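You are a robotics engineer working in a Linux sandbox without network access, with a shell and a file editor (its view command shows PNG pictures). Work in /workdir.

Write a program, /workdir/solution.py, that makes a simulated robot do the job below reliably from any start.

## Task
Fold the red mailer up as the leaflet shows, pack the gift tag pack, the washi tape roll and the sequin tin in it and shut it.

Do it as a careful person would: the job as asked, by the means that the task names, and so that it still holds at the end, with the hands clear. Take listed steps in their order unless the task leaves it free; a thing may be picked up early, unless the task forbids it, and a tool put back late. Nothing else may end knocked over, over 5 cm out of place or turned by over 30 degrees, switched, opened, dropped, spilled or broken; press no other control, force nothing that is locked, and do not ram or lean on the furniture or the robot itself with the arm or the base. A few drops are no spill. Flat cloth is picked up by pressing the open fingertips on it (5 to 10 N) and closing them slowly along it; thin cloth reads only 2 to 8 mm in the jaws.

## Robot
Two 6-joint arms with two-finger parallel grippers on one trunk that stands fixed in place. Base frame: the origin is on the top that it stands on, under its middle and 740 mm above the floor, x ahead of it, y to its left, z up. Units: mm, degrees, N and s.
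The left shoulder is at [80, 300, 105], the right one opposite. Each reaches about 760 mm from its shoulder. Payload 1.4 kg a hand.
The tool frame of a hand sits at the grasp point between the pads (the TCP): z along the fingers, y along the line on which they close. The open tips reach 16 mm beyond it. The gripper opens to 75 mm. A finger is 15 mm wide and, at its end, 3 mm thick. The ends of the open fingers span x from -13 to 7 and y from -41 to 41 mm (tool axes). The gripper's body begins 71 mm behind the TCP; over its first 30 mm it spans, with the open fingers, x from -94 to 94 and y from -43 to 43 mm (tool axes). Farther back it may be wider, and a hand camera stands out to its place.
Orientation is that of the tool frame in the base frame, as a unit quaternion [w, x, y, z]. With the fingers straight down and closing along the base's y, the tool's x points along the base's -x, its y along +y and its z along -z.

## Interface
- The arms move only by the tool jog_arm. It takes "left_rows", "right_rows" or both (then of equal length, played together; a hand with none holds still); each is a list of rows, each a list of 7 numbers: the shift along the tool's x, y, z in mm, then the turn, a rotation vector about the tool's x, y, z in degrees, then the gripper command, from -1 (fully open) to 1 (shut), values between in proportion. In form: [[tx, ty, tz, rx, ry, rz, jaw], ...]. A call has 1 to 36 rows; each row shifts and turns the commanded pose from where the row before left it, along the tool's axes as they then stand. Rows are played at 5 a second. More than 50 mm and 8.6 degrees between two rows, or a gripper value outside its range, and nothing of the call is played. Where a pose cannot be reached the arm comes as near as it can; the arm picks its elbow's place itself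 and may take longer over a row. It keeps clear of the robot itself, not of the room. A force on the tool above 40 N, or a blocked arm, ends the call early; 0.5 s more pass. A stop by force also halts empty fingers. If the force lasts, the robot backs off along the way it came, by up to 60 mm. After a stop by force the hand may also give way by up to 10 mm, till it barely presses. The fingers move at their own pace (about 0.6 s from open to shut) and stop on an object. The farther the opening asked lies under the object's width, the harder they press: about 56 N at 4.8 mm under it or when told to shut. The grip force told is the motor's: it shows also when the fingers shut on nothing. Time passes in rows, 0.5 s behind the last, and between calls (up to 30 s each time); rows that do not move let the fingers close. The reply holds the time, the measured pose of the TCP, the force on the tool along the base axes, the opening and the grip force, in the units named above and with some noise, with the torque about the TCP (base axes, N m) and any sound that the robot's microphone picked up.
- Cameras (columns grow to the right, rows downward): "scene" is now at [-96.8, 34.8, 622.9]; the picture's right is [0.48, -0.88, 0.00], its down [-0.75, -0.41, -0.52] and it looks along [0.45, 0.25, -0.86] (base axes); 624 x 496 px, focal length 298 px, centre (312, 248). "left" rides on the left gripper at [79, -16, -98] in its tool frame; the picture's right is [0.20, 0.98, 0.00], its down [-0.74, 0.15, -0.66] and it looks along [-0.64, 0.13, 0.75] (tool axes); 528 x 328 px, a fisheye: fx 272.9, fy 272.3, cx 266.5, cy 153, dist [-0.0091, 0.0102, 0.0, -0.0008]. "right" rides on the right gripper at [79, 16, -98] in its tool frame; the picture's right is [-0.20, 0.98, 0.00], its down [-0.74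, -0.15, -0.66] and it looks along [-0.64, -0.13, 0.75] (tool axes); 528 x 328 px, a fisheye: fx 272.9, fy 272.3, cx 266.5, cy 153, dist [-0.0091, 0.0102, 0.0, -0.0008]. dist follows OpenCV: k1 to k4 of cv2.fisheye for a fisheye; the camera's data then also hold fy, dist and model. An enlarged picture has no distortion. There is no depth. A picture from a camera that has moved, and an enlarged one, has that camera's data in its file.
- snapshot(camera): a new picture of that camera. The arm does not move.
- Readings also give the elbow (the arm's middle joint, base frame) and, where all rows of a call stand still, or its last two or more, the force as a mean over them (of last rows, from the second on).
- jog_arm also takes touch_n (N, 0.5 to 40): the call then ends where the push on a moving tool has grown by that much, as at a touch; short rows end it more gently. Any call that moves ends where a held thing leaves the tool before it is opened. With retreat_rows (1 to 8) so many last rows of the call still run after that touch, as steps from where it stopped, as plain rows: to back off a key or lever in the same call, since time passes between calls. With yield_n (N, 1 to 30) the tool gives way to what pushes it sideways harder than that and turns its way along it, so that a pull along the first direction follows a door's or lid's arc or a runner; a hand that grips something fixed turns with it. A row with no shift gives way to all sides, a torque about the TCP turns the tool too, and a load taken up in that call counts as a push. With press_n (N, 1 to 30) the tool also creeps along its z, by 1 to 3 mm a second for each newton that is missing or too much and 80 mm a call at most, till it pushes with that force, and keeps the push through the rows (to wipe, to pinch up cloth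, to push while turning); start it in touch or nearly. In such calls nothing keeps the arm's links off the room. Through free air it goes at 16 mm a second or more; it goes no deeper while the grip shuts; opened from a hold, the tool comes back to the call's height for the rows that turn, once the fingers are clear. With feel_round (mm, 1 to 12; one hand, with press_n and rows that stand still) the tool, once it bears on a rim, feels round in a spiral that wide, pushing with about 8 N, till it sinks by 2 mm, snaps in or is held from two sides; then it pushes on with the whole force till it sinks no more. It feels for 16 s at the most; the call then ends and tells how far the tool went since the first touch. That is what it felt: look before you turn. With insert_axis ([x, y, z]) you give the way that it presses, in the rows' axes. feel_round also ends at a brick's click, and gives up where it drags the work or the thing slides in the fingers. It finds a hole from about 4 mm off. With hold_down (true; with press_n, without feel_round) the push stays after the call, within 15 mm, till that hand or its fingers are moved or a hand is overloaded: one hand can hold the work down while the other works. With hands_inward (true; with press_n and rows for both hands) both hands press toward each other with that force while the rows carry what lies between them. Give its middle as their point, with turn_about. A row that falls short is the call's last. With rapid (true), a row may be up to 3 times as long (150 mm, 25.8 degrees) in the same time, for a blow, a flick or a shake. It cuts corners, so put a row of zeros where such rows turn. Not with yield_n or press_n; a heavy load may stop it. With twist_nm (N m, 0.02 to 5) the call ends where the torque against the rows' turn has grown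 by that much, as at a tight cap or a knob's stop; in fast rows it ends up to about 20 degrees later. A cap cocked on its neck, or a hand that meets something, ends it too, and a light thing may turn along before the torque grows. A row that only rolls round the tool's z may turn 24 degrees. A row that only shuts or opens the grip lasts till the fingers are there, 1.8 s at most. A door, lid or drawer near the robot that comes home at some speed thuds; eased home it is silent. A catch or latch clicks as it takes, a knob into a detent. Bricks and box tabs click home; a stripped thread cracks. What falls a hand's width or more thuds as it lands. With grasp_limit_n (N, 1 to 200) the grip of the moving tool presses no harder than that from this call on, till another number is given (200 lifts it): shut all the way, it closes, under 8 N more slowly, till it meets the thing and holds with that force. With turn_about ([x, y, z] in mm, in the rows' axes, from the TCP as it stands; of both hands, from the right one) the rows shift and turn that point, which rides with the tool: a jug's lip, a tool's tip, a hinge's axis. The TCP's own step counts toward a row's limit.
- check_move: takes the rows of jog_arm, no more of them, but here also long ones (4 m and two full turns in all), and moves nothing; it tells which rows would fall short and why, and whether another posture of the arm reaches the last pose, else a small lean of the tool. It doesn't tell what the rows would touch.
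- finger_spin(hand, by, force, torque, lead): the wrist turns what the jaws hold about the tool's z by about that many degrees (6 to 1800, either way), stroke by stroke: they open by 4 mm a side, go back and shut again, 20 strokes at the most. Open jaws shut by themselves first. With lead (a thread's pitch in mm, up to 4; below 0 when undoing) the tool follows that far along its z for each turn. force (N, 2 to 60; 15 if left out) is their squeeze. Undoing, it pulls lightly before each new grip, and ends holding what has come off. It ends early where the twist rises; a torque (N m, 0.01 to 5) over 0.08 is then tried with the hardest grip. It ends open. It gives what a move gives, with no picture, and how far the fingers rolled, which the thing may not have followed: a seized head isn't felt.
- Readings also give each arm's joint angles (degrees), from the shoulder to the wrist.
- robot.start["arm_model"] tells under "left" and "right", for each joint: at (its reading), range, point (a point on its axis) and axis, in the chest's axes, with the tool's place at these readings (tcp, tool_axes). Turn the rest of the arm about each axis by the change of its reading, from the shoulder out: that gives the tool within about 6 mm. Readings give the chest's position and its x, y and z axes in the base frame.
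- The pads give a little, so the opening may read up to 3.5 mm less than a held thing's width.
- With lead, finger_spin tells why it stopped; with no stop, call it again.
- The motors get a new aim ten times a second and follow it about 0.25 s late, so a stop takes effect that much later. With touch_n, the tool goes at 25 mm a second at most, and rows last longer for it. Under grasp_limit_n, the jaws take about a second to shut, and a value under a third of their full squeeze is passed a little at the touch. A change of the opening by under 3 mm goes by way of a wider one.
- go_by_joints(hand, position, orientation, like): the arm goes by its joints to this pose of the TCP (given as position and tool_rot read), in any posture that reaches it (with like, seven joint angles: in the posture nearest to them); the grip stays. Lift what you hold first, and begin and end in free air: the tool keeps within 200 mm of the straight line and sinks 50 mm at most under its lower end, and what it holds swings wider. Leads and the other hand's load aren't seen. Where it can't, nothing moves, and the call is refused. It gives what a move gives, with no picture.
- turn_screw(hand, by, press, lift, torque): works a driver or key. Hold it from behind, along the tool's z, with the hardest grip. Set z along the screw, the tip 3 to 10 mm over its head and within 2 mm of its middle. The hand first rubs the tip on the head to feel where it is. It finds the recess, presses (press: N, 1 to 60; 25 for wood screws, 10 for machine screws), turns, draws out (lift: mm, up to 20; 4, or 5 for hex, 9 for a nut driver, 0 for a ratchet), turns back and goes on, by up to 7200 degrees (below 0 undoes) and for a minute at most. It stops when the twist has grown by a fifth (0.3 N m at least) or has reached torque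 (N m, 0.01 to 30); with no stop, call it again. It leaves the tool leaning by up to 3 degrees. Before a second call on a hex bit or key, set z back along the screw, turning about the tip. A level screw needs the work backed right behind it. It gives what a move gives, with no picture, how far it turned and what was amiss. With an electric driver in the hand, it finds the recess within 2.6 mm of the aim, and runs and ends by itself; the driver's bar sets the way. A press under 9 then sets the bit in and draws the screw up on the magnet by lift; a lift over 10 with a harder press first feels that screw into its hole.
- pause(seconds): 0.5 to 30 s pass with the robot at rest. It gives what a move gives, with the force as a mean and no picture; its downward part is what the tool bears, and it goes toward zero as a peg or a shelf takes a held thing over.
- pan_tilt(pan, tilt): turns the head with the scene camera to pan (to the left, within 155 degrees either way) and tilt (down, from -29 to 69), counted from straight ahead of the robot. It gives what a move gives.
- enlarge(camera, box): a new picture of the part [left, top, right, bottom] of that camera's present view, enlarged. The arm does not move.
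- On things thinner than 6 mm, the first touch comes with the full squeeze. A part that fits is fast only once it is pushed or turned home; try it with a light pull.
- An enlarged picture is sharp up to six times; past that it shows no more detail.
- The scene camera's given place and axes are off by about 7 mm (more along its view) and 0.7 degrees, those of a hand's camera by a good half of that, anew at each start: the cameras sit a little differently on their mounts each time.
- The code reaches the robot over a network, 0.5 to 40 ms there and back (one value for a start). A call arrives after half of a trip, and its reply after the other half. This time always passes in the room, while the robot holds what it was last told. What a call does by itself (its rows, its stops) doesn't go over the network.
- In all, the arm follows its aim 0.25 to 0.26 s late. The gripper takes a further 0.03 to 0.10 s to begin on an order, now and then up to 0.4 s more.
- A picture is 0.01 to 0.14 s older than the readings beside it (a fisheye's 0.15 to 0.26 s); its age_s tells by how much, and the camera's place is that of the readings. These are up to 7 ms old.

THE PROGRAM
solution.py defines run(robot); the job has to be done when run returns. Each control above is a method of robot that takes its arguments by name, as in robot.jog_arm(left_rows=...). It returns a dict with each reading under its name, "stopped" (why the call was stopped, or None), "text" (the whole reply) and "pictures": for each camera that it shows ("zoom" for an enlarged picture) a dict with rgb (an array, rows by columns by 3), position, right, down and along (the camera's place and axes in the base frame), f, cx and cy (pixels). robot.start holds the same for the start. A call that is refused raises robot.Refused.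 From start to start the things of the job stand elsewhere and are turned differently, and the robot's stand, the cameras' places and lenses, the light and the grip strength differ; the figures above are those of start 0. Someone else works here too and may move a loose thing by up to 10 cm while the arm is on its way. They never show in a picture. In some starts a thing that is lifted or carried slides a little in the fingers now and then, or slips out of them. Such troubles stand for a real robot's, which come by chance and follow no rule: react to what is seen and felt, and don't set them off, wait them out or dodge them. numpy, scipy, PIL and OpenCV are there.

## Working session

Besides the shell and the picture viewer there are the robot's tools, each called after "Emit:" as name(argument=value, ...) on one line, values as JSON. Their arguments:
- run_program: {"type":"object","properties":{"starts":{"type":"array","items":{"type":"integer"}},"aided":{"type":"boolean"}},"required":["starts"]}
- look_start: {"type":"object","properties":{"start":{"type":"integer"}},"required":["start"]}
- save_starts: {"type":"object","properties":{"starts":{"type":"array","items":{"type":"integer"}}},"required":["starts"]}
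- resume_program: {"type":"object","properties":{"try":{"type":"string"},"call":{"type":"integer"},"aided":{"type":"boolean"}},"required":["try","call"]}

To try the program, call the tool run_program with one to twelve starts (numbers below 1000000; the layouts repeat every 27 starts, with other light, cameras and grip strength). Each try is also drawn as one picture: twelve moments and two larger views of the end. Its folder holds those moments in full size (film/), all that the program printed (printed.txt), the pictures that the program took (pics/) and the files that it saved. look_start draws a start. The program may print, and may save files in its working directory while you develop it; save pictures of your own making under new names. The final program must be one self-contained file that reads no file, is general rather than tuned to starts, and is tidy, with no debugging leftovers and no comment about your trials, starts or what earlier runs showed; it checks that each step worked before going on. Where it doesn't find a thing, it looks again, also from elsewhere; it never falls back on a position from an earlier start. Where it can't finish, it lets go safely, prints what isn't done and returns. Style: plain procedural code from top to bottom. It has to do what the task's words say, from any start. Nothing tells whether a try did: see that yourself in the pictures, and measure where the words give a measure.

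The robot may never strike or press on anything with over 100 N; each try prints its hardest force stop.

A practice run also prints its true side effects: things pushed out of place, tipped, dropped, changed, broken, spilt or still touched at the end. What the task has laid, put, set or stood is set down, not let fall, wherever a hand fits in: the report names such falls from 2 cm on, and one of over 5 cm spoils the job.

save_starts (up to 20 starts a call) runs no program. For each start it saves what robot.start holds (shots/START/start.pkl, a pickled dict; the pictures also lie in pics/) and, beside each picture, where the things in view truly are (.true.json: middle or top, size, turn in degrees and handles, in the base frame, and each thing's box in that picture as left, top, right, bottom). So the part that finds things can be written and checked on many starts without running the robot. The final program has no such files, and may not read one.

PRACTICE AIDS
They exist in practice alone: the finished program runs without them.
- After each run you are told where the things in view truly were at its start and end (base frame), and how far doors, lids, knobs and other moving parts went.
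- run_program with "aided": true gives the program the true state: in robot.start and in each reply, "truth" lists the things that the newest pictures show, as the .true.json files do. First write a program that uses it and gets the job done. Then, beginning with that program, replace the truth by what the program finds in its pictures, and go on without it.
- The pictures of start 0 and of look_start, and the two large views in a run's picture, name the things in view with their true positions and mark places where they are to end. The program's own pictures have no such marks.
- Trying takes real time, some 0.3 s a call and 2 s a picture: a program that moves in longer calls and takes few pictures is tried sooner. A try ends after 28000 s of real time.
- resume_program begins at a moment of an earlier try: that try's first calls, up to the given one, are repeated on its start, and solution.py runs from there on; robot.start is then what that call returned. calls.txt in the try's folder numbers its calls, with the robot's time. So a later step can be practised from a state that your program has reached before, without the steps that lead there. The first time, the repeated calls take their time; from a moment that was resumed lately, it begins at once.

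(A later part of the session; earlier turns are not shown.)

Emit:
run_program(starts=[12,39,66,93,116], aided=true)

```text
start 12: the program ran to its end; ended at 1175 s after 612 calls; force stops 0; side effects: none; picture: runs/097_start12/film.png
truly, at the start (base frame, mm): red mailer middle [140.0, -163.0, 2.0], turned -30.0 degrees; gift tag pack middle [418.0, -184.0, 14.0], turned 35.0 degrees; red mailer inside top [142.0, -160.0, 3.0], turned -30.0 degrees; washi tape roll middle [465.0, -260.0, 14.0], turned 32.0 degrees; sequin tin middle [513.0, -337.0, 14.0], turned 32.0 degrees; small kit board middle [465.0, -260.0, 3.0], turned 32.0 degrees; red mailer right inner wall middle [316.0, -264.0, 2.0], turned to 0.0 degrees (shut 90.0, open 0.0); red mailer right wall top middle [285.0, -246.0, 2.0], turned to 0.0 degrees (shut 90.0, open 0.0); red mailer right outer wall middle [254.0, -228.0, 2.0], turned to 0.0 degrees (shut 90.0, open 0.0); red mailer right back ear middle [293.0, -144.0, 2.0], turned to 0.0 degrees (shut 90.0, open 0.0); red mailer right front ear middle [201.0, -305.0, 2.0], turned to -0.0 degrees (shut 90.0, open 0.0); mailer leaflet middle [490.0, 124.0, 133.0], turned -48.0 degrees; red mailer right lid wing middle [330.0, -56.0, 2.0], turned to 0.0 degrees (shut 90.0, open 0.0); red mailer tuck flap middle [277.0, 76.0, 2.0], turned to -0.0 degrees (shut 90.0, open 0.0); red mailer back wall middle [187.0, -82.0, 2.0], turned to -0.0 degrees (shut 90.0, open 0.0); red mailer front wall middle [94.0, -245.0, 2.0], turned to 0.0 degrees (shut 90.0, open 0.0)
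truly, at the end (base frame, mm): red mailer middle [277.0, -10.0, 2.0], turned -112.0 degrees; red mailer inside top [281.0, -12.0, 3.0], turned -112.0 degrees; red mailer right wall top middle [241.0, -98.0, 67.0], turned to 82.6 degrees (shut 90.0, open 0.0); small kit board middle [471.0, -267.0, 3.0], turned 33.0 degrees; red mailer right outer wall middle [240.0, -101.0, 34.0], turned to 89.6 degrees (shut 90.0, open 0.0); red mailer right inner wall middle [242.0, -95.0, 35.0], turned to 96.8 degrees (shut 90.0, open 0.0); red mailer right lid wing middle [245.0, -90.0, 40.0], turned to 92.4 degrees (shut 90.0, open 0.0); red mailer left wall top middle [314.0, 78.0, 67.0], turned to 86.7 degrees (shut 90.0, open 0.0); red mailer left outer wall middle [315.0, 81.0, 34.0], turned to 89.6 degrees (shut 90.0, open 0.0); red mailer right front ear middle [208.0, -85.0, 34.0], turned to 89.6 degrees (shut 90.0, open 0.0); red mailer left inner wall middle [312.0, 74.0, 35.0], turned to 92.6 degrees (shut 90.0, open 0.0); red mailer left lid wing middle [310.0, 69.0, 40.0], turned to 93.0 degrees (shut 90.0, open 0.0); mailer leaflet middle [501.0, 127.0, 133.0], turned -49.0 degrees; red mailer back wall middle [333.0, -33.0, 34.0], turned to 91.2 degrees (shut 90.0, open 0.0); red mailer lid middle [277.0, -10.0, 64.0], turned to 91.0 degrees (shut 90.0, open 0.0); red mailer front wall middle [219.0, 14.0, 34.0], turned to 87.9 degrees (shut 90.0, open 0.0)
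truly, parts that move: red mailer right inner wall turns from 90 (shut) to 0 (open) degrees: 0 at the start, 0 to 110.4 on the way, 96.8 at the end; red mailer right wall top turns from 90 (shut) to 0 (open) degrees: 0 at the start, 0 to 98.5 on the way, 82.6 at the end; red mailer right outer wall turns from 90 (shut) to 0 (open) degrees: 0 at the start, -0.1 to 90.6 on the way, 89.6 at the end; red mailer right back ear turns from 90 (shut) to 0 (open) degrees: 0 at the start, -26.2 to 147.3 on the way, 89.6 at the end; red mailer right front ear turns from 90 (shut) to 0 (open) degrees: -0 at the start, -25.4 to 164.5 on the way, 89.6 at the end; red mailer right lid wing turns from 90 (shut) to 0 (open) degrees: 0 at the start, -1.5 to 162.9 on the way, 92.4 at the end; red mailer tuck flap turns from 90 (shut) to 0 (open) degrees: -0 at the start, -16.7 to 118.6 on the way, 88.6 at the end; red mailer back wall turns from 90 (shut) to 0 (open) degrees: -0 at the start, -0.1 to 146 on the way, 91.2 at the end
The mailer is folded, packed and shut.

start 39: the program ran to its end; ended at 1190 s after 616 calls; force stops 0; side effects: none; picture: runs/097_start39/film.png
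truly, at the start (base frame, mm): red mailer middle [140.0, -163.0, 2.0], turned -30.0 degrees; gift tag pack middle [418.0, -184.0, 14.0], turned 35.0 degrees; red mailer inside top [142.0, -160.0, 3.0], turned -30.0 degrees; washi tape roll middle [465.0, -260.0, 14.0], turned 32.0 degrees; sequin tin middle [513.0, -337.0, 14.0], turned 32.0 degrees; small kit board middle [465.0, -260.0, 3.0], turned 32.0 degrees; red mailer right inner wall middle [316.0, -264.0, 2.0], turned to 0.0 degrees (shut 90.0, open 0.0); red mailer right wall top middle [285.0, -246.0, 2.0], turned to 0.0 degrees (shut 90.0, open 0.0); red mailer right outer wall middle [254.0, -228.0, 2.0], turned to 0.0 degrees (shut 90.0, open 0.0); red mailer right back ear middle [293.0, -144.0, 2.0], turned to 0.0 degrees (shut 90.0, open 0.0); red mailer right front ear middle [201.0, -305.0, 2.0], turned to -0.0 degrees (shut 90.0, open 0.0); mailer leaflet middle [490.0, 124.0, 133.0], turned -48.0 degrees; red mailer right lid wing middle [330.0, -56.0, 2.0], turned to 0.0 degrees (shut 90.0, open 0.0); red mailer tuck flap middle [277.0, 76.0, 2.0], turned to -0.0 degrees (shut 90.0, open 0.0); red mailer back wall middle [187.0, -82.0, 2.0], turned to -0.0 degrees (shut 90.0, open 0.0); red mailer front wall middle [94.0, -245.0, 2.0], turned to 0.0 degrees (shut 90.0, open 0.0)
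truly, at the end (base frame, mm): red mailer middle [275.0, -13.0, 2.0], turned -112.0 degrees; red mailer inside top [279.0, -14.0, 3.0], turned -112.0 degrees; red mailer right wall top middle [239.0, -101.0, 67.0], turned to 81.3 degrees (shut 90.0, open 0.0); red mailer left front ear middle [277.0, 89.0, 35.0], turned to 89.5 degrees (shut 90.0, open 0.0); red mailer right outer wall middle [238.0, -104.0, 34.0], turned to 89.6 degrees (shut 90.0, open 0.0); red mailer left wall top middle [312.0, 75.0, 67.0], turned to 83.8 degrees (shut 90.0, open 0.0); red mailer right inner wall middle [241.0, -97.0, 36.0], turned to 98.0 degrees (shut 90.0, open 0.0); red mailer left outer wall middle [313.0, 78.0, 34.0], turned to 89.6 degrees (shut 90.0, open 0.0); red mailer right lid wing middle [243.0, -92.0, 40.0], turned to 92.4 degrees (shut 90.0, open 0.0); small kit board middle [485.0, -287.0, 3.0], turned 35.0 degrees; red mailer left inner wall middle [310.0, 72.0, 35.0], turned to 95.6 degrees (shut 90.0, open 0.0); red mailer left lid wing middle [308.0, 66.0, 40.0], turned to 93.6 degrees (shut 90.0, open 0.0); red mailer right front ear middle [205.0, -87.0, 35.0], turned to 89.6 degrees (shut 90.0, open 0.0); mailer leaflet middle [488.0, 120.0, 133.0], turned -47.0 degrees; red mailer back wall middle [332.0, -36.0, 34.0], turned to 91.2 degrees (shut 90.0, open 0.0); red mailer lid middle [276.0, -13.0, 64.0], turned to 91.0 degrees (shut 90.0, open 0.0)
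truly, parts that move: red mailer right inner wall turns from 90 (shut) to 0 (open) degrees: 0 at the start, 0 to 109.9 on the way, 98 at the end; red mailer right wall top turns from 90 (shut) to 0 (open) degrees: 0 at the start, -0.2 to 98.7 on the way, 81.3 at the end; red mailer right outer wall turns from 90 (shut) to 0 (open) degrees: 0 at the start, -0.1 to 90.6 on the way, 89.6 at the end; red mailer right back ear turns from 90 (shut) to 0 (open) degrees: 0 at the start, -27.9 to 153.4 on the way, 89.6 at the end; red mailer right front ear turns from 90 (shut) to 0 (open) degrees: -0 at the start, -0 to 165.7 on the way, 89.6 at the end; red mailer right lid wing turns from 90 (shut) to 0 (open) degrees: 0 at the start, -0.8 to 160.9 on the way, 92.4 at the end; red mailer tuck flap turns from 90 (shut) to 0 (open) degrees: -0 at the start, -16.4 to 124 on the way, 88.5 at the end; red mailer back wall turns from 90 (shut) to 0 (open) degrees: -0 at the start, -0.1 to 146.4 on the way, 91.2 at the end
The mailer is folded, packed and shut.

start 66: the program ran to its end; ended at 1136 s after 599 calls; force stops 0; side effects: none; picture: runs/097_start66/film.png
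truly, at the start (base frame, mm): red mailer middle [140.0, -163.0, 2.0], turned -30.0 degrees; gift tag pack middle [418.0, -184.0, 14.0], turned 35.0 degrees; red mailer inside top [142.0, -160.0, 3.0], turned -30.0 degrees; washi tape roll middle [465.0, -260.0, 14.0], turned 32.0 degrees; sequin tin middle [513.0, -337.0, 14.0], turned 32.0 degrees; small kit board middle [465.0, -260.0, 3.0], turned 32.0 degrees; red mailer right inner wall middle [316.0, -264.0, 2.0], turned to 0.0 degrees (shut 90.0, open 0.0); red mailer right wall top middle [285.0, -246.0, 2.0], turned to 0.0 degrees (shut 90.0, open 0.0); red mailer right outer wall middle [254.0, -228.0, 2.0], turned to 0.0 degrees (shut 90.0, open 0.0); red mailer right back ear middle [293.0, -144.0, 2.0], turned to 0.0 degrees (shut 90.0, open 0.0); red mailer right front ear middle [201.0, -305.0, 2.0], turned to -0.0 degrees (shut 90.0, open 0.0); mailer leaflet middle [490.0, 124.0, 133.0], turned -48.0 degrees; red mailer right lid wing middle [330.0, -56.0, 2.0], turned to 0.0 degrees (shut 90.0, open 0.0); red mailer tuck flap middle [277.0, 76.0, 2.0], turned to -0.0 degrees (shut 90.0, open 0.0); red mailer back wall middle [187.0, -82.0, 2.0], turned to -0.0 degrees (shut 90.0, open 0.0); red mailer front wall middle [94.0, -245.0, 2.0], turned to 0.0 degrees (shut 90.0, open 0.0)
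truly, at the end (base frame, mm): red mailer middle [272.0, -10.0, 2.0], turned -109.0 degrees; red mailer inside top [276.0, -11.0, 3.0], turned -109.0 degrees; red mailer left front ear middle [269.0, 92.0, 35.0], turned to 89.6 degrees (shut 90.0, open 0.0); red mailer right wall top middle [241.0, -100.0, 67.0], turned to 82.3 degrees (shut 90.0, open 0.0); red mailer left wall top middle [303.0, 80.0, 67.0], turned to 81.1 degrees (shut 90.0, open 0.0); red mailer left outer wall middle [304.0, 83.0, 34.0], turned to 89.6 degrees (shut 90.0, open 0.0); small kit board middle [477.0, -287.0, 3.0], turned 37.0 degrees; red mailer right outer wall middle [240.0, -103.0, 34.0], turned to 89.6 degrees (shut 90.0, open 0.0); red mailer left inner wall middle [302.0, 76.0, 36.0], turned to 98.2 degrees (shut 90.0, open 0.0); red mailer left lid wing middle [300.0, 71.0, 40.0], turned to 93.1 degrees (shut 90.0, open 0.0); red mailer right inner wall middle [242.0, -97.0, 35.0], turned to 97.0 degrees (shut 90.0, open 0.0); red mailer right lid wing middle [245.0, -91.0, 40.0], turned to 92.9 degrees (shut 90.0, open 0.0); red mailer right front ear middle [207.0, -88.0, 35.0], turned to 89.5 degrees (shut 90.0, open 0.0); mailer leaflet middle [487.0, 116.0, 133.0], turned -47.0 degrees; red mailer back wall middle [330.0, -30.0, 34.0], turned to 91.2 degrees (shut 90.0, open 0.0); red mailer front wall middle [212.0, 11.0, 34.0], turned to 85.6 degrees (shut 90.0, open 0.0)
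truly, parts that move: red mailer right inner wall turns from 90 (shut) to 0 (open) degrees: 0 at the start, 0 to 110.9 on the way, 97 at the end; red mailer right wall top turns from 90 (shut) to 0 (open) degrees: 0 at the start, 0 to 98.7 on the way, 82.3 at the end; red mailer right outer wall turns from 90 (shut) to 0 (open) degrees: 0 at the start, -0.3 to 90.6 on the way, 89.6 at the end; red mailer right back ear turns from 90 (shut) to 0 (open) degrees: 0 at the start, -27.9 to 142.6 on the way, 89.6 at the end; red mailer right front ear turns from 90 (shut) to 0 (open) degrees: -0 at the start, -0 to 166.8 on the way, 89.5 at the end; red mailer right lid wing turns from 90 (shut) to 0 (open) degrees: 0 at the start, 0 to 160 on the way, 92.9 at the end; red mailer tuck flap turns from 90 (shut) to 0 (open) degrees: -0 at the start, -16.1 to 133.8 on the way, 88.6 at the end; red mailer back wall turns from 90 (shut) to 0 (open) degrees: -0 at the start, -0.1 to 147 on the way, 91.2 at the end
The mailer is folded, packed and shut.

start 93: the program ran to its end; ended at 1143 s after 591 calls; force stops 0; side effects: none; picture: runs/097_start93/film.png
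truly, at the start (base frame, mm): red mailer middle [140.0, -163.0, 2.0], turned -30.0 degrees; gift tag pack middle [418.0, -184.0, 14.0], turned 35.0 degrees; red mailer inside top [142.0, -160.0, 3.0], turned -30.0 degrees; washi tape roll middle [465.0, -260.0, 14.0], turned 32.0 degrees; sequin tin middle [513.0, -337.0, 14.0], turned 32.0 degrees; small kit board middle [465.0, -260.0, 3.0], turned 32.0 degrees; red mailer right inner wall middle [316.0, -264.0, 2.0], turned to 0.0 degrees (shut 90.0, open 0.0); red mailer right wall top middle [285.0, -246.0, 2.0], turned to 0.0 degrees (shut 90.0, open 0.0); red mailer right outer wall middle [254.0, -228.0, 2.0], turned to 0.0 degrees (shut 90.0, open 0.0); red mailer right back ear middle [293.0, -144.0, 2.0], turned to 0.0 degrees (shut 90.0, open 0.0); red mailer right front ear middle [201.0, -305.0, 2.0], turned to -0.0 degrees (shut 90.0, open 0.0); mailer leaflet middle [490.0, 124.0, 133.0], turned -48.0 degrees; red mailer right lid wing middle [330.0, -56.0, 2.0], turned to 0.0 degrees (shut 90.0, open 0.0); red mailer tuck flap middle [277.0, 76.0, 2.0], turned to -0.0 degrees (shut 90.0, open 0.0); red mailer back wall middle [187.0, -82.0, 2.0], turned to -0.0 degrees (shut 90.0, open 0.0); red mailer front wall middle [94.0, -245.0, 2.0], turned to 0.0 degrees (shut 90.0, open 0.0)
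truly, at the end (base frame, mm): red mailer middle [275.0, -9.0, 2.0], turned -111.0 degrees; red mailer inside top [278.0, -11.0, 3.0], turned -111.0 degrees; red mailer right wall top middle [240.0, -98.0, 67.0], turned to 83.2 degrees (shut 90.0, open 0.0); red mailer left front ear middle [276.0, 93.0, 35.0], turned to 89.5 degrees (shut 90.0, open 0.0); red mailer right outer wall middle [239.0, -101.0, 34.0], turned to 89.6 degrees (shut 90.0, open 0.0); red mailer left wall top middle [310.0, 80.0, 67.0], turned to 89.6 degrees (shut 90.0, open 0.0); small kit board middle [476.0, -283.0, 3.0], turned 37.0 degrees; red mailer left outer wall middle [311.0, 83.0, 34.0], turned to 89.6 degrees (shut 90.0, open 0.0); red mailer right inner wall middle [241.0, -94.0, 35.0], turned to 96.1 degrees (shut 90.0, open 0.0); red mailer right lid wing middle [244.0, -89.0, 40.0], turned to 93.0 degrees (shut 90.0, open 0.0); red mailer left inner wall middle [308.0, 76.0, 35.0], turned to 89.8 degrees (shut 90.0, open 0.0); red mailer left lid wing middle [307.0, 71.0, 40.0], turned to 92.4 degrees (shut 90.0, open 0.0); red mailer right front ear middle [206.0, -84.0, 35.0], turned to 89.6 degrees (shut 90.0, open 0.0); mailer leaflet middle [489.0, 117.0, 133.0], turned -48.0 degrees; red mailer back wall middle [331.0, -31.0, 34.0], turned to 91.2 degrees (shut 90.0, open 0.0); red mailer lid middle [275.0, -9.0, 64.0], turned to 90.9 degrees (shut 90.0, open 0.0)
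truly, parts that move: red mailer right inner wall turns from 90 (shut) to 0 (open) degrees: 0 at the start, 0 to 107.2 on the way, 96.1 at the end; red mailer right wall top turns from 90 (shut) to 0 (open) degrees: 0 at the start, 0 to 99.1 on the way, 83.2 at the end; red mailer right outer wall turns from 90 (shut) to 0 (open) degrees: 0 at the start, -0.5 to 90.6 on the way, 89.6 at the end; red mailer right back ear turns from 90 (shut) to 0 (open) degrees: 0 at the start, -32.3 to 148.9 on the way, 89.6 at the end; red mailer right front ear turns from 90 (shut) to 0 (open) degrees: -0 at the start, -34.8 to 165.9 on the way, 89.6 at the end; red mailer right lid wing turns from 90 (shut) to 0 (open) degrees: 0 at the start, 0 to 163.7 on the way, 93 at the end; red mailer tuck flap turns from 90 (shut) to 0 (open) degrees: -0 at the start, -16.8 to 135.2 on the way, 88.6 at the end; red mailer back wall turns from 90 (shut) to 0 (open) degrees: -0 at the start, -1 to 148 on the way, 91.2 at the end
The mailer is folded, packed and shut.

start 116: the program ran to its end; ended at 1459 s after 788 calls; force stops 0; side effects: none; picture: runs/097_start116/film.png
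truly, at the start (base frame, mm): red mailer middle [148.0, 90.0, 2.0], turned -77.0 degrees; gift tag pack middle [390.0, -248.0, 14.0], turned -66.0 degrees; red mailer inside top [152.0, 91.0, 3.0], turned -77.0 degrees; washi tape roll middle [306.0, -280.0, 14.0], turned -69.0 degrees; sequin tin middle [222.0, -312.0, 14.0], turned -69.0 degrees; small kit board middle [306.0, -280.0, 3.0], turned -69.0 degrees; red mailer left lid wing middle [306.0, 240.0, 2.0], turned to 0.0 degrees (shut 90.0, open 0.0); red mailer tuck flap middle [417.0, 152.0, 2.0], turned to -0.0 degrees (shut 90.0, open 0.0); red mailer lid middle [330.0, 132.0, 2.0], turned to -0.0 degrees (shut 90.0, open 0.0); red mailer left back ear middle [211.0, 230.0, 2.0], turned to 0.0 degrees (shut 90.0, open 0.0); mailer leaflet middle [568.0, 105.0, 133.0], turned -105.0 degrees; red mailer back wall middle [240.0, 111.0, 2.0], turned to -0.0 degrees (shut 90.0, open 0.0); red mailer right lid wing middle [356.0, 24.0, 2.0], turned to 0.0 degrees (shut 90.0, open 0.0); red mailer right inner wall middle [194.0, -107.0, 2.0], turned to 0.0 degrees (shut 90.0, open 0.0); red mailer left outer wall middle [119.0, 218.0, 2.0], turned to 0.0 degrees (shut 90.0, open 0.0); red mailer left wall top middle [111.0, 253.0, 2.0], turned to 0.0 degrees (shut 90.0, open 0.0)
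truly, at the end (base frame, mm): red mailer middle [242.0, 3.0, 2.0], turned -129.0 degrees; gift tag pack middle [194.0, -30.0, 11.0], turned 141.0 degrees; small kit board middle [318.0, -299.0, 3.0], turned -62.0 degrees; red mailer left front ear middle [273.0, 100.0, 35.0], turned to 89.5 degrees (shut 90.0, open 0.0); red mailer left wall top middle [302.0, 76.0, 67.0], turned to 90.0 degrees (shut 90.0, open 0.0); red mailer left outer wall middle [304.0, 79.0, 34.0], turned to 89.6 degrees (shut 90.0, open 0.0); red mailer left inner wall middle [300.0, 73.0, 35.0], turned to 89.4 degrees (shut 90.0, open 0.0); red mailer left lid wing middle [296.0, 68.0, 40.0], turned to 95.1 degrees (shut 90.0, open 0.0); red mailer right wall top middle [182.0, -71.0, 67.0], turned to 84.3 degrees (shut 90.0, open 0.0); red mailer right outer wall middle [180.0, -74.0, 34.0], turned to 89.6 degrees (shut 90.0, open 0.0); red mailer right inner wall middle [184.0, -68.0, 35.0], turned to 95.0 degrees (shut 90.0, open 0.0); red mailer right lid wing middle [188.0, -65.0, 40.0], turned to 91.0 degrees (shut 90.0, open 0.0); red mailer back wall middle [289.0, -36.0, 34.0], turned to 91.1 degrees (shut 90.0, open 0.0); red mailer front wall middle [192.0, 43.0, 34.0], turned to 84.4 degrees (shut 90.0, open 0.0); red mailer tuck flap middle [196.0, 40.0, 33.0], turned to 88.3 degrees (shut 90.0, open 0.0); red mailer right front ear middle [153.0, -48.0, 35.0], turned to 89.5 degrees (shut 90.0, open 0.0)
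truly, parts that move: red mailer left lid wing turns from 90 (shut) to 0 (open) degrees: 0 at the start, 0 to 164.2 on the way, 95.1 at the end; red mailer tuck flap turns from 90 (shut) to 0 (open) degrees: -0 at the start, -17 to 116.1 on the way, 88.3 at the end; red mailer lid turns from 90 (shut) to 0 (open) degrees: -0 at the start, -27 to 91.2 on the way, 91.1 at the end; red mailer left back ear turns from 90 (shut) to 0 (open) degrees: 0 at the start, -28 to 145.1 on the way, 89.6 at the end; red mailer back wall turns from 90 (shut) to 0 (open) degrees: -0 at the start, -0.2 to 147.1 on the way, 91.1 at the end; red mailer right lid wing turns from 90 (shut) to 0 (open) degrees: 0 at the start, -3 to 160 on the way, 91 at the end; red mailer right inner wall turns from 90 (shut) to 0 (open) degrees: 0 at the start, 0 to 111.3 on the way, 95 at the end; red mailer left outer wall turns from 90 (shut) to 0 (open) degrees: 0 at the start, 0 to 90.4 on the way, 89.6 at the end
The mailer is folded, packed and shut.
```

```bash
cd /workdir && cat my/tidy.py && cat my/cuts.txt && cat my/docs.txt
```

```text
import ast, re, sys, textwrap, io, tokenize, builtins
W = 120
DEBUG = {'st','expect','say','keep','mark','looked','item_log','set_gauge','dump','tips'}
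src = '\n'.join(open(f'/workdir/my/{f}.py').read() for f in ('lib','vis','ops','main2'))
def cut(a, b='', need=True):
    global src
    assert a in src or not need, a
    src = src.replace(a, b)
cut('''    for h, path in paths.items():
        sl = [ik(h, *p)[1] for p in path]
        if min(sl) < 0: say('UNREACH', h, int(np.argmin(sl)), len(sl), ik(h, *path[int(np.argmin(sl))]))
''')
cut("    if STATE: left = [step for step in STEPS if step[1].__name__ in STAGES.split()]\n")
cut("not STATE and ")
cut("grip(hand, jaw_for(np.clip(width + 12, 40, 75)), grasp_limit_n=200); expect", "grip(hand, jaw_for(np.clip(width + 12, 40, 75)), grasp_limit_n=200); expect")
for a in (' or DRY', ' and not DRY', 'DRY or '): cut(a)
for a, b in eval(open('/workdir/my/cuts.txt').read()): cut(a, b)
lines = src.split('\n')
spans = []
for n in ast.walk(ast.parse(src)):
    if isinstance(n, ast.Expr) and isinstance(n.value, ast.Call) and getattr(n.value.func, 'id', '') in DEBUG or isinstance(n, ast.Assign) and getattr(n.targets[0], 'id', '') == 'tips':
        assert n.lineno == n.end_lineno
        spans.append((n.lineno - 1, n.col_offset, n.end_col_offset))
for i, a, b in sorted(spans, reverse=True):
    l = lines[i]
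    head, tail = l[:a], l[b:]
    l = head + tail[2:] if tail.startswith('; ') else (head[:-2] if head.endswith('; ') else head) + tail
    lines[i] = l if l.strip() else None
src = '\n'.join(l for l in lines if l is not None)
tree = ast.parse(src); lines = src.split('\n')
blocks, imports = {}, []
for n in tree.body:
    text = '\n'.join(lines[n.lineno - 1:n.end_lineno])
    if isinstance(n, (ast.Import, ast.ImportFrom)): imports.append(text); continue
    name = n.name if hasattr(n, 'name') else re.match(r'\w+', text)[0]
    assert name not in blocks, name
    blocks[name] = (n, text)

def wrap_statement(stmt):
    indent = re.match(' *', stmt)[0]
    toks = [t for t in tokenize.generate_tokens(io.StringIO(stmt.strip() + '\n').readline)]
    text = stmt.strip(); cands = []; stack = []; fs = 0; lam = []; prev = None
    for t in toks:
        s, c = t.string, t.start[1]
        if t.type == tokenize.FSTRING_START: fs += 1
        if t.type == tokenize.FSTRING_END: fs -= 1
        if fs or t.start[0] > 1: prev = t; continue
        if t.type == tokenize.OP and s in '([{': stack.append(c)
        elif t.type == tokenize.OP and s in ')]}': stack.pop()
        elif s == 'lambda': lam.append(len(stack))
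        elif s == ':' and lam and lam[-1] == len(stack): lam.pop()
        elif stack and not (lam and lam[-1] == len(stack)):
            infor = re.search(r'\bfor [\w, ()]*$', text[:c]) and ' in ' not in text[text[:c].rfind('for '):c]
            if s == ',' and not infor and text[c + 1:c + 2] == ' ': cands.append((c + 2, tuple(stack), 0))
            elif t.type == tokenize.NAME and s in ('for', 'if', 'else', 'and', 'or'): cands.append((c, tuple(stack), -2 if s == 'for' else 1))
            elif t.type == tokenize.OP and s in ('+', '-', '&', '|', '/', '@', '*') and text[c - 1] == ' ' and text[c + 1] == ' ': cands.append((c, tuple(stack), 8 if s in '+-&|' else 16))
        prev = t
    from functools import lru_cache
    best = [None]
    def go(start, ind, cols, out, cost):
        if best[0] and cost >= best[0][0]: return
        if ind + len(text) - start <= W:
            best[0] = (cost + (3 if len(text) - start < 14 else 0), out + [' ' * ind + text[start:]]); return
        if len(out) > 5: return
        for c, st, pen in reversed(cands):
            if c <= start or ind + c - start > W + 1: continue
            cols2 = {**cols, **{k: ind + k - start for k in st if k >= start}}
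            go(c, cols2[st[-1]] + 1, cols2, out + [' ' * ind + text[start:c].rstrip()], cost + 12 + 7 * len(st) + pen + (W - ind - c + start) / 25)
    go(0, len(indent), {}, [], 0)
    return best[0] and best[0][1]

def reflow(text):
    out = []; L = text.split('\n'); i = 0
    while i < len(L):
        j = i; stmt = L[i]
        depth = lambda s: sum(map(s.count, '([{')) - sum(map(s.count, ')]}'))
        clean = lambda s: re.sub(r"'[^']*'", '', s)
        while depth(clean(stmt)) > 0: j += 1; stmt += ' ' + L[j].strip()
        if max(map(len, L[i:j + 1])) <= W: out += L[i:j + 1]
        else:
            m = re.match(r'( *)(\w+) = lambda ?([^:]*): (.*)', stmt)
            if m:
                body = m[1] + '    return ' + m[4]
                if out and out[-1].strip() and not out[-1].rstrip().endswith(':'): out.append('')
                out.append(f'{m[1]}def {m[2]}({m[3]}):'); stmt = body
            w = wrap_statement(stmt)
            if not w or max(len(l) - len(l.lstrip()) for l in w) > 72:
                m2 = re.match(r'( *(?:return|[\w, \[\]\']+ [-+/]?=) )(.*)', stmt)
                w2 = m2 and wrap_statement(f'{m2[1]}({m2[2]})')
                if w2 and (not w or max(len(l) - len(l.lstrip()) for l in w2) < max(len(l) - len(l.lstrip()) for l in w)): w = w2
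            if not w: print('TOO LONG', stmt); w = [stmt]
            out += w
            if m and L[j + 1].strip(): out.append('')
        i = j + 1
    return '\n'.join(out)

HEAD = '''"""Fold a red mailer from its flat blank, pack three things in it and shut it.

The flat blank serves as the target on which arms and cameras are calibrated. From then on a model of its
panels is fitted to a picture after every step, which tells whether the step worked and where the next one
has to act. Card springs back, so each crease is bent past its final angle and held there for a moment.
Units: mm, degrees, N and s. A pose is a pair of a position P and a matrix of axes R, in the base frame.
"""
import re
from contextlib import suppress
from itertools import product, takewhile

import cv2
import numpy as np
from scipy.ndimage import map_coordinates
from scipy.optimize import least_squares
from scipy.spatial.distance import cdist
from scipy.spatial.transform import Rotation as Rot
'''
assert all(i in HEAD for i in imports)
out = HEAD; last = 'def'
comment = lambda t: '\n'.join(textwrap.wrap(t, W, initial_indent='# ', subsequent_indent='# '))
for l in open('/workdir/my/docs.txt').read().strip().split('\n'):
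    if l.startswith('## > '): out += comment(l[5:]) + '\n'; continue
    if l.startswith('## '): out += '\n\n# ' + ('---- ' + l[3:] + ' ').ljust(W - 2, '-') + '\n'; last = 'head'; continue
    name, doc = l.split(':', 1); doc = doc.strip()
    n, text = blocks.pop(name); text = reflow(text)
    if hasattr(n, 'name'):
        first, *rest = text.split('\n')
        d = f'    """{doc}"""'
        if len(d) > W: d = '\n'.join(textwrap.wrap('"""' + doc, W, initial_indent='    ', subsequent_indent='    ')) + '\n    """'
        if rest == ['    pass']: rest = []
        if rest and rest[0].lstrip().startswith('def '): rest = [''] + rest
        out += '\n' * (1 if last == 'head' else 2) + '\n'.join([first, d, *rest]) + '\n'; last = 'def'
    else:
        out += '\n' * dict(head=1, const=bool(doc), **{'def': 2})[last] + (comment(doc) + '\n' if doc else '') + text + '\n'; last = 'const'
print('dropped:', list(blocks))
open('/workdir/final.py', 'w').write(out)
t = ast.parse(out)
names = [n.id for n in ast.walk(t) if isinstance(n, ast.Name) and isinstance(n.ctx, ast.Load)]
for n in t.body:
    if hasattr(n, 'name') and n.name not in names and n.name != 'run': print('unused', n.name)
    if isinstance(n, ast.FunctionDef):
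        loads = {m.id for m in ast.walk(n) if isinstance(m, ast.Name) and isinstance(m.ctx, ast.Load)}
        stores = {m.id for m in ast.walk(n) if isinstance(m, ast.Name) and isinstance(m.ctx, ast.Store)} | {a.arg for m in ast.walk(n) if isinstance(m, ast.arguments) for a in m.args} | {m.name for m in ast.walk(n) if isinstance(m, ast.ExceptHandler) and m.name}
        if stores - loads - {'_'}: print('unused local', n.name, stores - loads - {'_'})
import dis, types
G = {}; exec(compile(out, 'f', 'exec'), G)
def walk(c):
    for i in dis.get_instructions(c):
        if i.opname == 'LOAD_GLOBAL' and i.argval not in G and not hasattr(builtins, i.argval): print('undefined', c.co_name, i.argval)
    for k in c.co_consts:
        if isinstance(k, types.CodeType): walk(k)
walk(compile(out, 's', 'exec'))
for i, l in enumerate(out.split('\n')):
    if len(l) > W or '; ' in re.sub(r"'[^']*'|\"\"\".*|#.*", '', l) and not l.strip()[0].isalpha() is False and '=' in l and ';' in l and '"""' not in l and not l.startswith('#'): print('check', i + 1, l)
print(out.count('\n'), 'lines')
[("    except Setback as setback:\n        say('SETBACK'", "    except Setback:\n        say('SETBACK'")]## The robot
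UP:
BASE: Where each arm stands, and the sign of y on its side.
SIDE:
OTHER:
LIMITS: Per joint: range (degrees), stiffness (N mm per radian), and sag under the hand's weight (degrees per mm of lever).
STIFF:
SAG:
USUAL_ERROR: An arm's errors, as expected before calibration: six joint offsets, shift, tilt and scale of the arm, then shift and turn of its camera.
ERROR_SPREAD:
TIP: In the tool frame: the closed fingertips, the front corners of the open ones, and points on the hull of the hand.
FINGER_ENDS:
GRIPPER:
HULL:
S: What the program knows: the last reply, commanded poses, calibration, the mailer's state, holds and things seen.
Setback: A step went wrong in a way that can be tried again.
Unfinished: A step failed as often as it may be tried.
## Geometry
unit: The vector scaled to length one.
rotation: The matrix of a rotation vector given in degrees.
turn: The matrix of a turn about an axis.
cross: The cross product of two single vectors.
frame: The axes with this z, and x as near to the given one as can be.
lean: The direction that leans from straight down towards d.
pointing: Tool axes that lean along a level direction turned by azimuth, and are rolled about the fingers.
blend: The rotation at fraction t of the way from R0 to R1.
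between: The pose at fraction t of the way from a to b.
dense: The path through the poses, cut into steps of at most so many mm and degrees.
## Arm model
ik: The joint angles for a tool pose, and the degrees left to the nearest limit (negative when out of reach).
chain: The tool's position and axes at these joint angles, and each joint's place and axis.
fk: The tool pose at these joint angles.
clearance: The gap between the hand and its own upper arm or base.
room: A margin for reach and self-contact together; below zero the pose is to be avoided.
obstacle_gap: How far the nearest of the points stays from the leaflet and the board.
leeway: The margin of room(), also counting the leaflet, the board, the camera pole and the other arm.
spaced: The pose, moved outward if the hand would come too near its own arm.
torques: The joint torques from a force at a point of the tool.
sagged: The joint angles after the hand's weight has bent the arm.
corrected: The tool pose at these joint angles, given the arm's errors.
true_pose: Where the tool really is when the motors read this pose.
motor_pose: What the motors must read for the tool to be at this pose.
pose_at: The pose that puts a fingertip at p; with F, the pose beyond it at which the soft arm pushes with that force.
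leaning: Tool axes for p that lean away from the arm's base.
tool: Tool axes with the fingers along z and closing along y, whichever way round is easier to reach at p.
pad_of: The tip of the finger whose pad faces this way when the jaws are open by gap.
home: The resting pose, out of the head camera's view of the work.
nearest_first: Both hands, the one nearer to p first.
## Readings and moves
note: Keep a reply, and count the clicks heard.
wait: Let time pass.
reading: The tool pose as the motors read it.
measured: The tool pose after calibration.
tip_of: Where a fingertip is.
sync: Take the measured pose as the commanded one.
begin: Set up the state from the start's readings.
jaw_for: The gripper command for an opening.
pinching: Whether there is card between the shut fingers.
holding: The opening, if one of the things is in the fingers; a Setback if not.
play: Play a path for one or both hands. Goes on after a stop that does no harm; any other is a Setback.
move: Move one hand through the poses.
both: Move both hands in step through stations, each a function from hand to pose.
shift: Move a hand by d without turning it.
back_off: Draw a hand back along its fingers.
grip: Open or shut the fingers where they are.
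joint_path: A path through free air that turns the joints evenly.
swing: Go to a pose through free air.
reach: Go to the pose that lies so far back from p along the fingers.
settle: Make up for the distance by which friction leaves the hand short of its command.
settle_both: The same for both hands at once.
land: Lower a fingertip until it rests on what lies at p; returns that point as felt.
press: Press the fingertips down on p and keep the push.
unpress: End that push and rise.
unload: Take the push off a hand.
set_down: Lower a thing that is still in the fingers until it touches.
part_fingers: Open the fingers if they hold anything.
leave: Rise clear of the mailer and go home round its side.
let_go: End a hold and go home.
go_home: Send these hands home, or both.
clear_hands: Let go safely with both hands, the one that steadies the mailer last.
## The mailer
## > Its state is a dict of x, y, yaw and an angle for each panel (0 flat, 90 folded). Its own frame lies in the middle of the floor, with y towards the lid. Panels that come in pairs are named (name, sign of x).
panel_table: For each panel: its parent, its crease's distance from the middle, its outward direction and its outline when flat.
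twist: The generator of turns about an axis through a point.
outline_table: Points round all panels (panel, place, outward normal, whether the edge is cut), and each outline as half-planes.
PANELS:
HINGES:
OWNER:
fold: Axes and origin of every panel in the base frame. The state's values may be arrays.
frames: The same as two arrays.
on: Where a point of the flat blank is once its panel is folded.
inside: A point of the mailer's frame in the base frame.
axes: The mailer's x and y axes.
rim_points: The outline points in the base frame.
pose_of: The place and yaw of a state.
pivoted: The pose after the blank has turned about its front crease.
near_end: The distance x along the walls, signed towards this hand.
flap_edge: A point on the free edge of a flat flap, and the direction from there to its crease.
wing_spot: A point on this hand's lid wing, r from the crease, with the wing at this angle.
over_crease: A point r beyond the back crease, with back wall and lid at this angle.
angle: A panel's angle as last seen.
lies_at: Whether the mailer was last seen near this pose.
in_box: Whether p lies between the walls.
## Pictures
MOUNT: Where each hand's camera sits in the tool frame.
mounted: The pose of a hand's camera.
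shifted: The pose of the head camera, given its error.
project: The pixels at which points show.
sampled: The values of an image at the pixels where points show.
arm_cover: The pixels that the pole and these arms may hide.
prepare: A picture with its camera's pose, its redness, and a vote per pixel: red, not red or hidden.
snap: A new picture.
head: Turn the head and take a picture.
close_up: An enlarged picture of the part of the scene that holds the points.
## Finding the mailer
first_hit: For each panel, at which fraction of the way from the eye to each point it is met (inf if never).
visible_rim: The outline points that should show as edges, with their pixels and normals.
edge_profile: How sharply the red ends, along each normal.
match_edges: The edge found within reach pixels of each visible outline point.
edge_errors: The pixels between matched edges and a state's outline.
locate_blank: Score and pose of the flat blank, searched for over the whole table.
fit_edges: Fit the values named in spread to the edges; returns the state and how well its edges match.
silhouettes: The masks of many states at once.
fit_region: Fit the values named in spread to the red region by random search.
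best_fit: The best of the fits that begin at the priors.
misfit: The area near the outline, in square mm, over which picture and state disagree.
## Calibration
VIEWPOINTS: The left hand's views of the flat blank (x, y, z, azimuth, tilt, roll); the right hand's are mirrored.
fit_camera: The blank's edges as matched in one picture, or None if too few are found.
finger_ends: The pixels of the open fingertips in a hand's pictures.
solve_errors: The blank's pose and the errors of cameras and arms that fit all pictures; None if too few pictures match.
## Finding the things, the leaflet and the board
top_face: A drawing of a thing from above, and its mask.
tints: Brightness and two colour differences, on a log scale.
match_item: The best match of a drawing in a top view of the rectangle from low to high.
locate_item: Score, place and yaw of a thing within a rectangle; the yaw of a round one is None.
on_board: Whether the green board shows round p.
items_around: The things still to pack that a hand's picture shows near p.
locate_leaflet: Foot and axes of the standing leaflet, found by its grid of red drawings, or None.
locate_board: Middle, axes and half size of the green board, or None.
## Moves on the blank
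slide: Drag the flat blank towards the goal under a fingertip.
shove: Turn the flat blank by pushing sideways on its tuck flap.
flip_grasp: The margin and the tool axes of the best posture for flip().
flip: Raise a flat flap: one finger pins its crease, the other draws its edge up as the jaws close and the hand tips.
pinch_front: Grip the half-raised front wall from above and stand it up.
carried: The hand's poses as it goes with the mailer along a route.
carry_grasp: The grip on the front wall that gets farthest along the route: (merit, hand, axes, part of the route).
carry: Move the blank along a route by its front wall.
pin_floor: Hold the floor down with the closed fingers.
facing_crease: Tool axes that point at the back crease from beyond the lid.
lift_lid: Take the raised tuck flap and swing lid and back wall up, so that a finger fits under them.
crease_back: Push the back wall well past upright, so that it springs back to stand.
## Moves on the walls
hold_wall: Grip the front wall from the side, bring the blank to the goal and hold it down there.
upright_front: Set the held front wall square.
fold_ear: Sweep an ear well past square, so that it springs back to square.
square_back: Push the back wall upright for a while.
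sideways: Tool axes for work on this hand's side wall.
roll_side: Get under a flat side flap, raise it and roll it over the ears, ending with the jaws astride.
catch_side: Stand up a side wall that has sprung half open, ending with the jaws astride.
comb_side: Lower the closing jaws over the side wall, which turns its inner leaf down.
lock_side: Pinch the double wall and drag it down until its tabs click into the floor.
## Moves for packing
finger_room: The gap between another thing and the open fingers at this grasp.
grasp_for: Tool axes for taking a thing at p, clear of the other things and of the mailer.
swing_wide: Go to a pose by the way that keeps best clear of the mailer.
hover: Stand over a thing and look, until it is seen where it is expected; returns place, tool axes and yaw.
pick: Grip a thing and lift it.
placing: The hand's pose for a point in the mailer, leaning away from the open lid.
place: Carry the held thing over the side wall and set it down on the floor.
set_aside: Put a thing that is in the way on a free spot of the table.
nudge: Push the pack against the side wall to make room for the round things.
peek: A hand's picture into the open mailer, taken from above and the side.
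withdraw: Lift the hand out of the mailer and move it aside.
## Moves on the lid
hold_box: Grip the front wall of the erected mailer and bring it to the goal.
bring: Move the held mailer to the goal.
bend_wings: Pinch both lid wings and bend them in, one after the other.
crease_wings: Press both wings nearly flat on the lid, so that they spring back to square.
fold_tuck: Pinch the tuck flap and bend it past square.
back_stop: Set the closed fingers behind the back wall, so that the mailer cannot slide away.
shut: Lower the lid with one finger on it and the other curling the tuck flap in behind the front wall, then press it in.
press_home: Square the front wall and press the lid fully down.
## Choosing where to work
BENCH: Where the mailer is worked on, with its front wall towards the robot.
TUCKING_SPOT:
SHUTTING_SPOT:
POSTURES: Poses (place, rotation vector) in the mailer's frame that the working hand and the holding hand must reach.
ease_at: The least margin of a task's postures with the mailer at this pose.
crowding: A cost for how near the mailer comes to the leaflet, the board and the robot.
roomy: The pose near the wanted one with room for the mailer and the hands, and its cost.
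route_to: A smooth route of poses from the mailer to the goal, round the obstacles.
front_flipper: The best way to flip the front wall: (margin, hand, place along the wall).
flipping_ease: The margin for flipping the front wall with the blank at this pose.
sideways_spot: Where the blank can lie crosswise, with its front wall towards this hand.
best_carry: The best grip for carrying the blank to the goal, with this hand preferred.
## Trying and looking
LID_STATES: The lid shut, half shut and open.
attempts: Count the tries at a step; raises Unfinished when the loop runs out.
until: Count the tries at a step until it is seen to be done; raises Unfinished if it never is.
tried: Whether a step ran through. After a Setback the hands are cleared.
look: Update the mailer's state from a new picture. The outcomes are the changes that the last step may have made.
find_again: Search for the mailer round its last place, from more than one head direction.
look_across: Look at the lid from the side with a hand's camera; returns whether picture and state agree.
look_at_lid: Update the lid's state from the head's view and a hand's, which must agree.
lid_opening: The degrees by which the lid was last seen to stand open.
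note_obstacles: Look for the leaflet and the board.
spot_items: Note every thing still to pack that a picture shows.
room_to_work: Take stock of the table; whether the blank can be turned round on it.
## Step 1: find the blank and calibrate on it
find_blank: Find the flat blank, turning the head as needed.
centre_blank: Slide the blank to where both hands can see and reach it.
calibrate: Look at the blank from many sides with both hands, and solve for the errors of arms and cameras.
survey: Bring the blank to the middle and match the cameras to the arms.
## Step 2: front and back walls
DIPS: Changes to the hand's tilt from one try at a flip to the next.
make_room: Turn or slide the blank so that a hand can get at its front wall.
raise_front: Flip the front wall until it stands far enough to be gripped.
turn_blank: Carry the blank by its front wall until it lies at the goal.
bend_back: Crease the back wall while the other hand pins the floor.
raise_back: Raise the tuck flap as a handle, then the back wall, until it stands.
front_up: Raise the front wall and lay the blank crosswise.
back_up: Raise the back wall and turn the blank to face the robot.
## Step 3: ears and side walls
steady_front: Hold the front wall with this hand, unless it does already.
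turn_in_ear: Fold an ear until it is seen to stand square.
ears_in: Fold all four ears, each pair while the other hand holds the front wall.
build_side: Raise, roll and lock one side wall.
erect_side: Work on a side wall until it is seen to stand with the hands off.
sides_up: Lock both side walls.
## Step 4: packing
ITEMS: Where each thing goes in the mailer (x towards the packing hand, y), and the hand's tilt.
TABLE: The corners of the area that is searched for the things.
search: Place and yaw of a thing, looked for with the head and then with the hands; None if it is nowhere in sight.
seen_in_box: Whether a picture shows the thing between the walls.
packed: Whether the head sees the thing in the mailer, or else, if it is to be looked for closely, a hand.
fetch: Move neighbours out of the fingers' way, take the thing and put it in its place.
pack: Fetch a thing until it is in the mailer, finding it anew if it was moved or slipped.
pack_all: Pack the three things.
## Step 5: the lid
recentre: Bring the mailer back to the bench if it has wandered.
wings_in: Fold the lid wings until both are seen to stand square.
bend_tuck: Fold the tuck flap while the other hand holds the mailer, and leave it where the lid is shut.
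tuck_in: Fold the tuck flap until it is seen to stay bent.
close_lid: Shut the lid against the other hand and press it home.
lid_down: Work on the lid until it is seen to be shut with the hands off.
## The job
STEPS:
run: Fold, pack and shut the mailer; if that cannot be done, let go and tell what is left.
```

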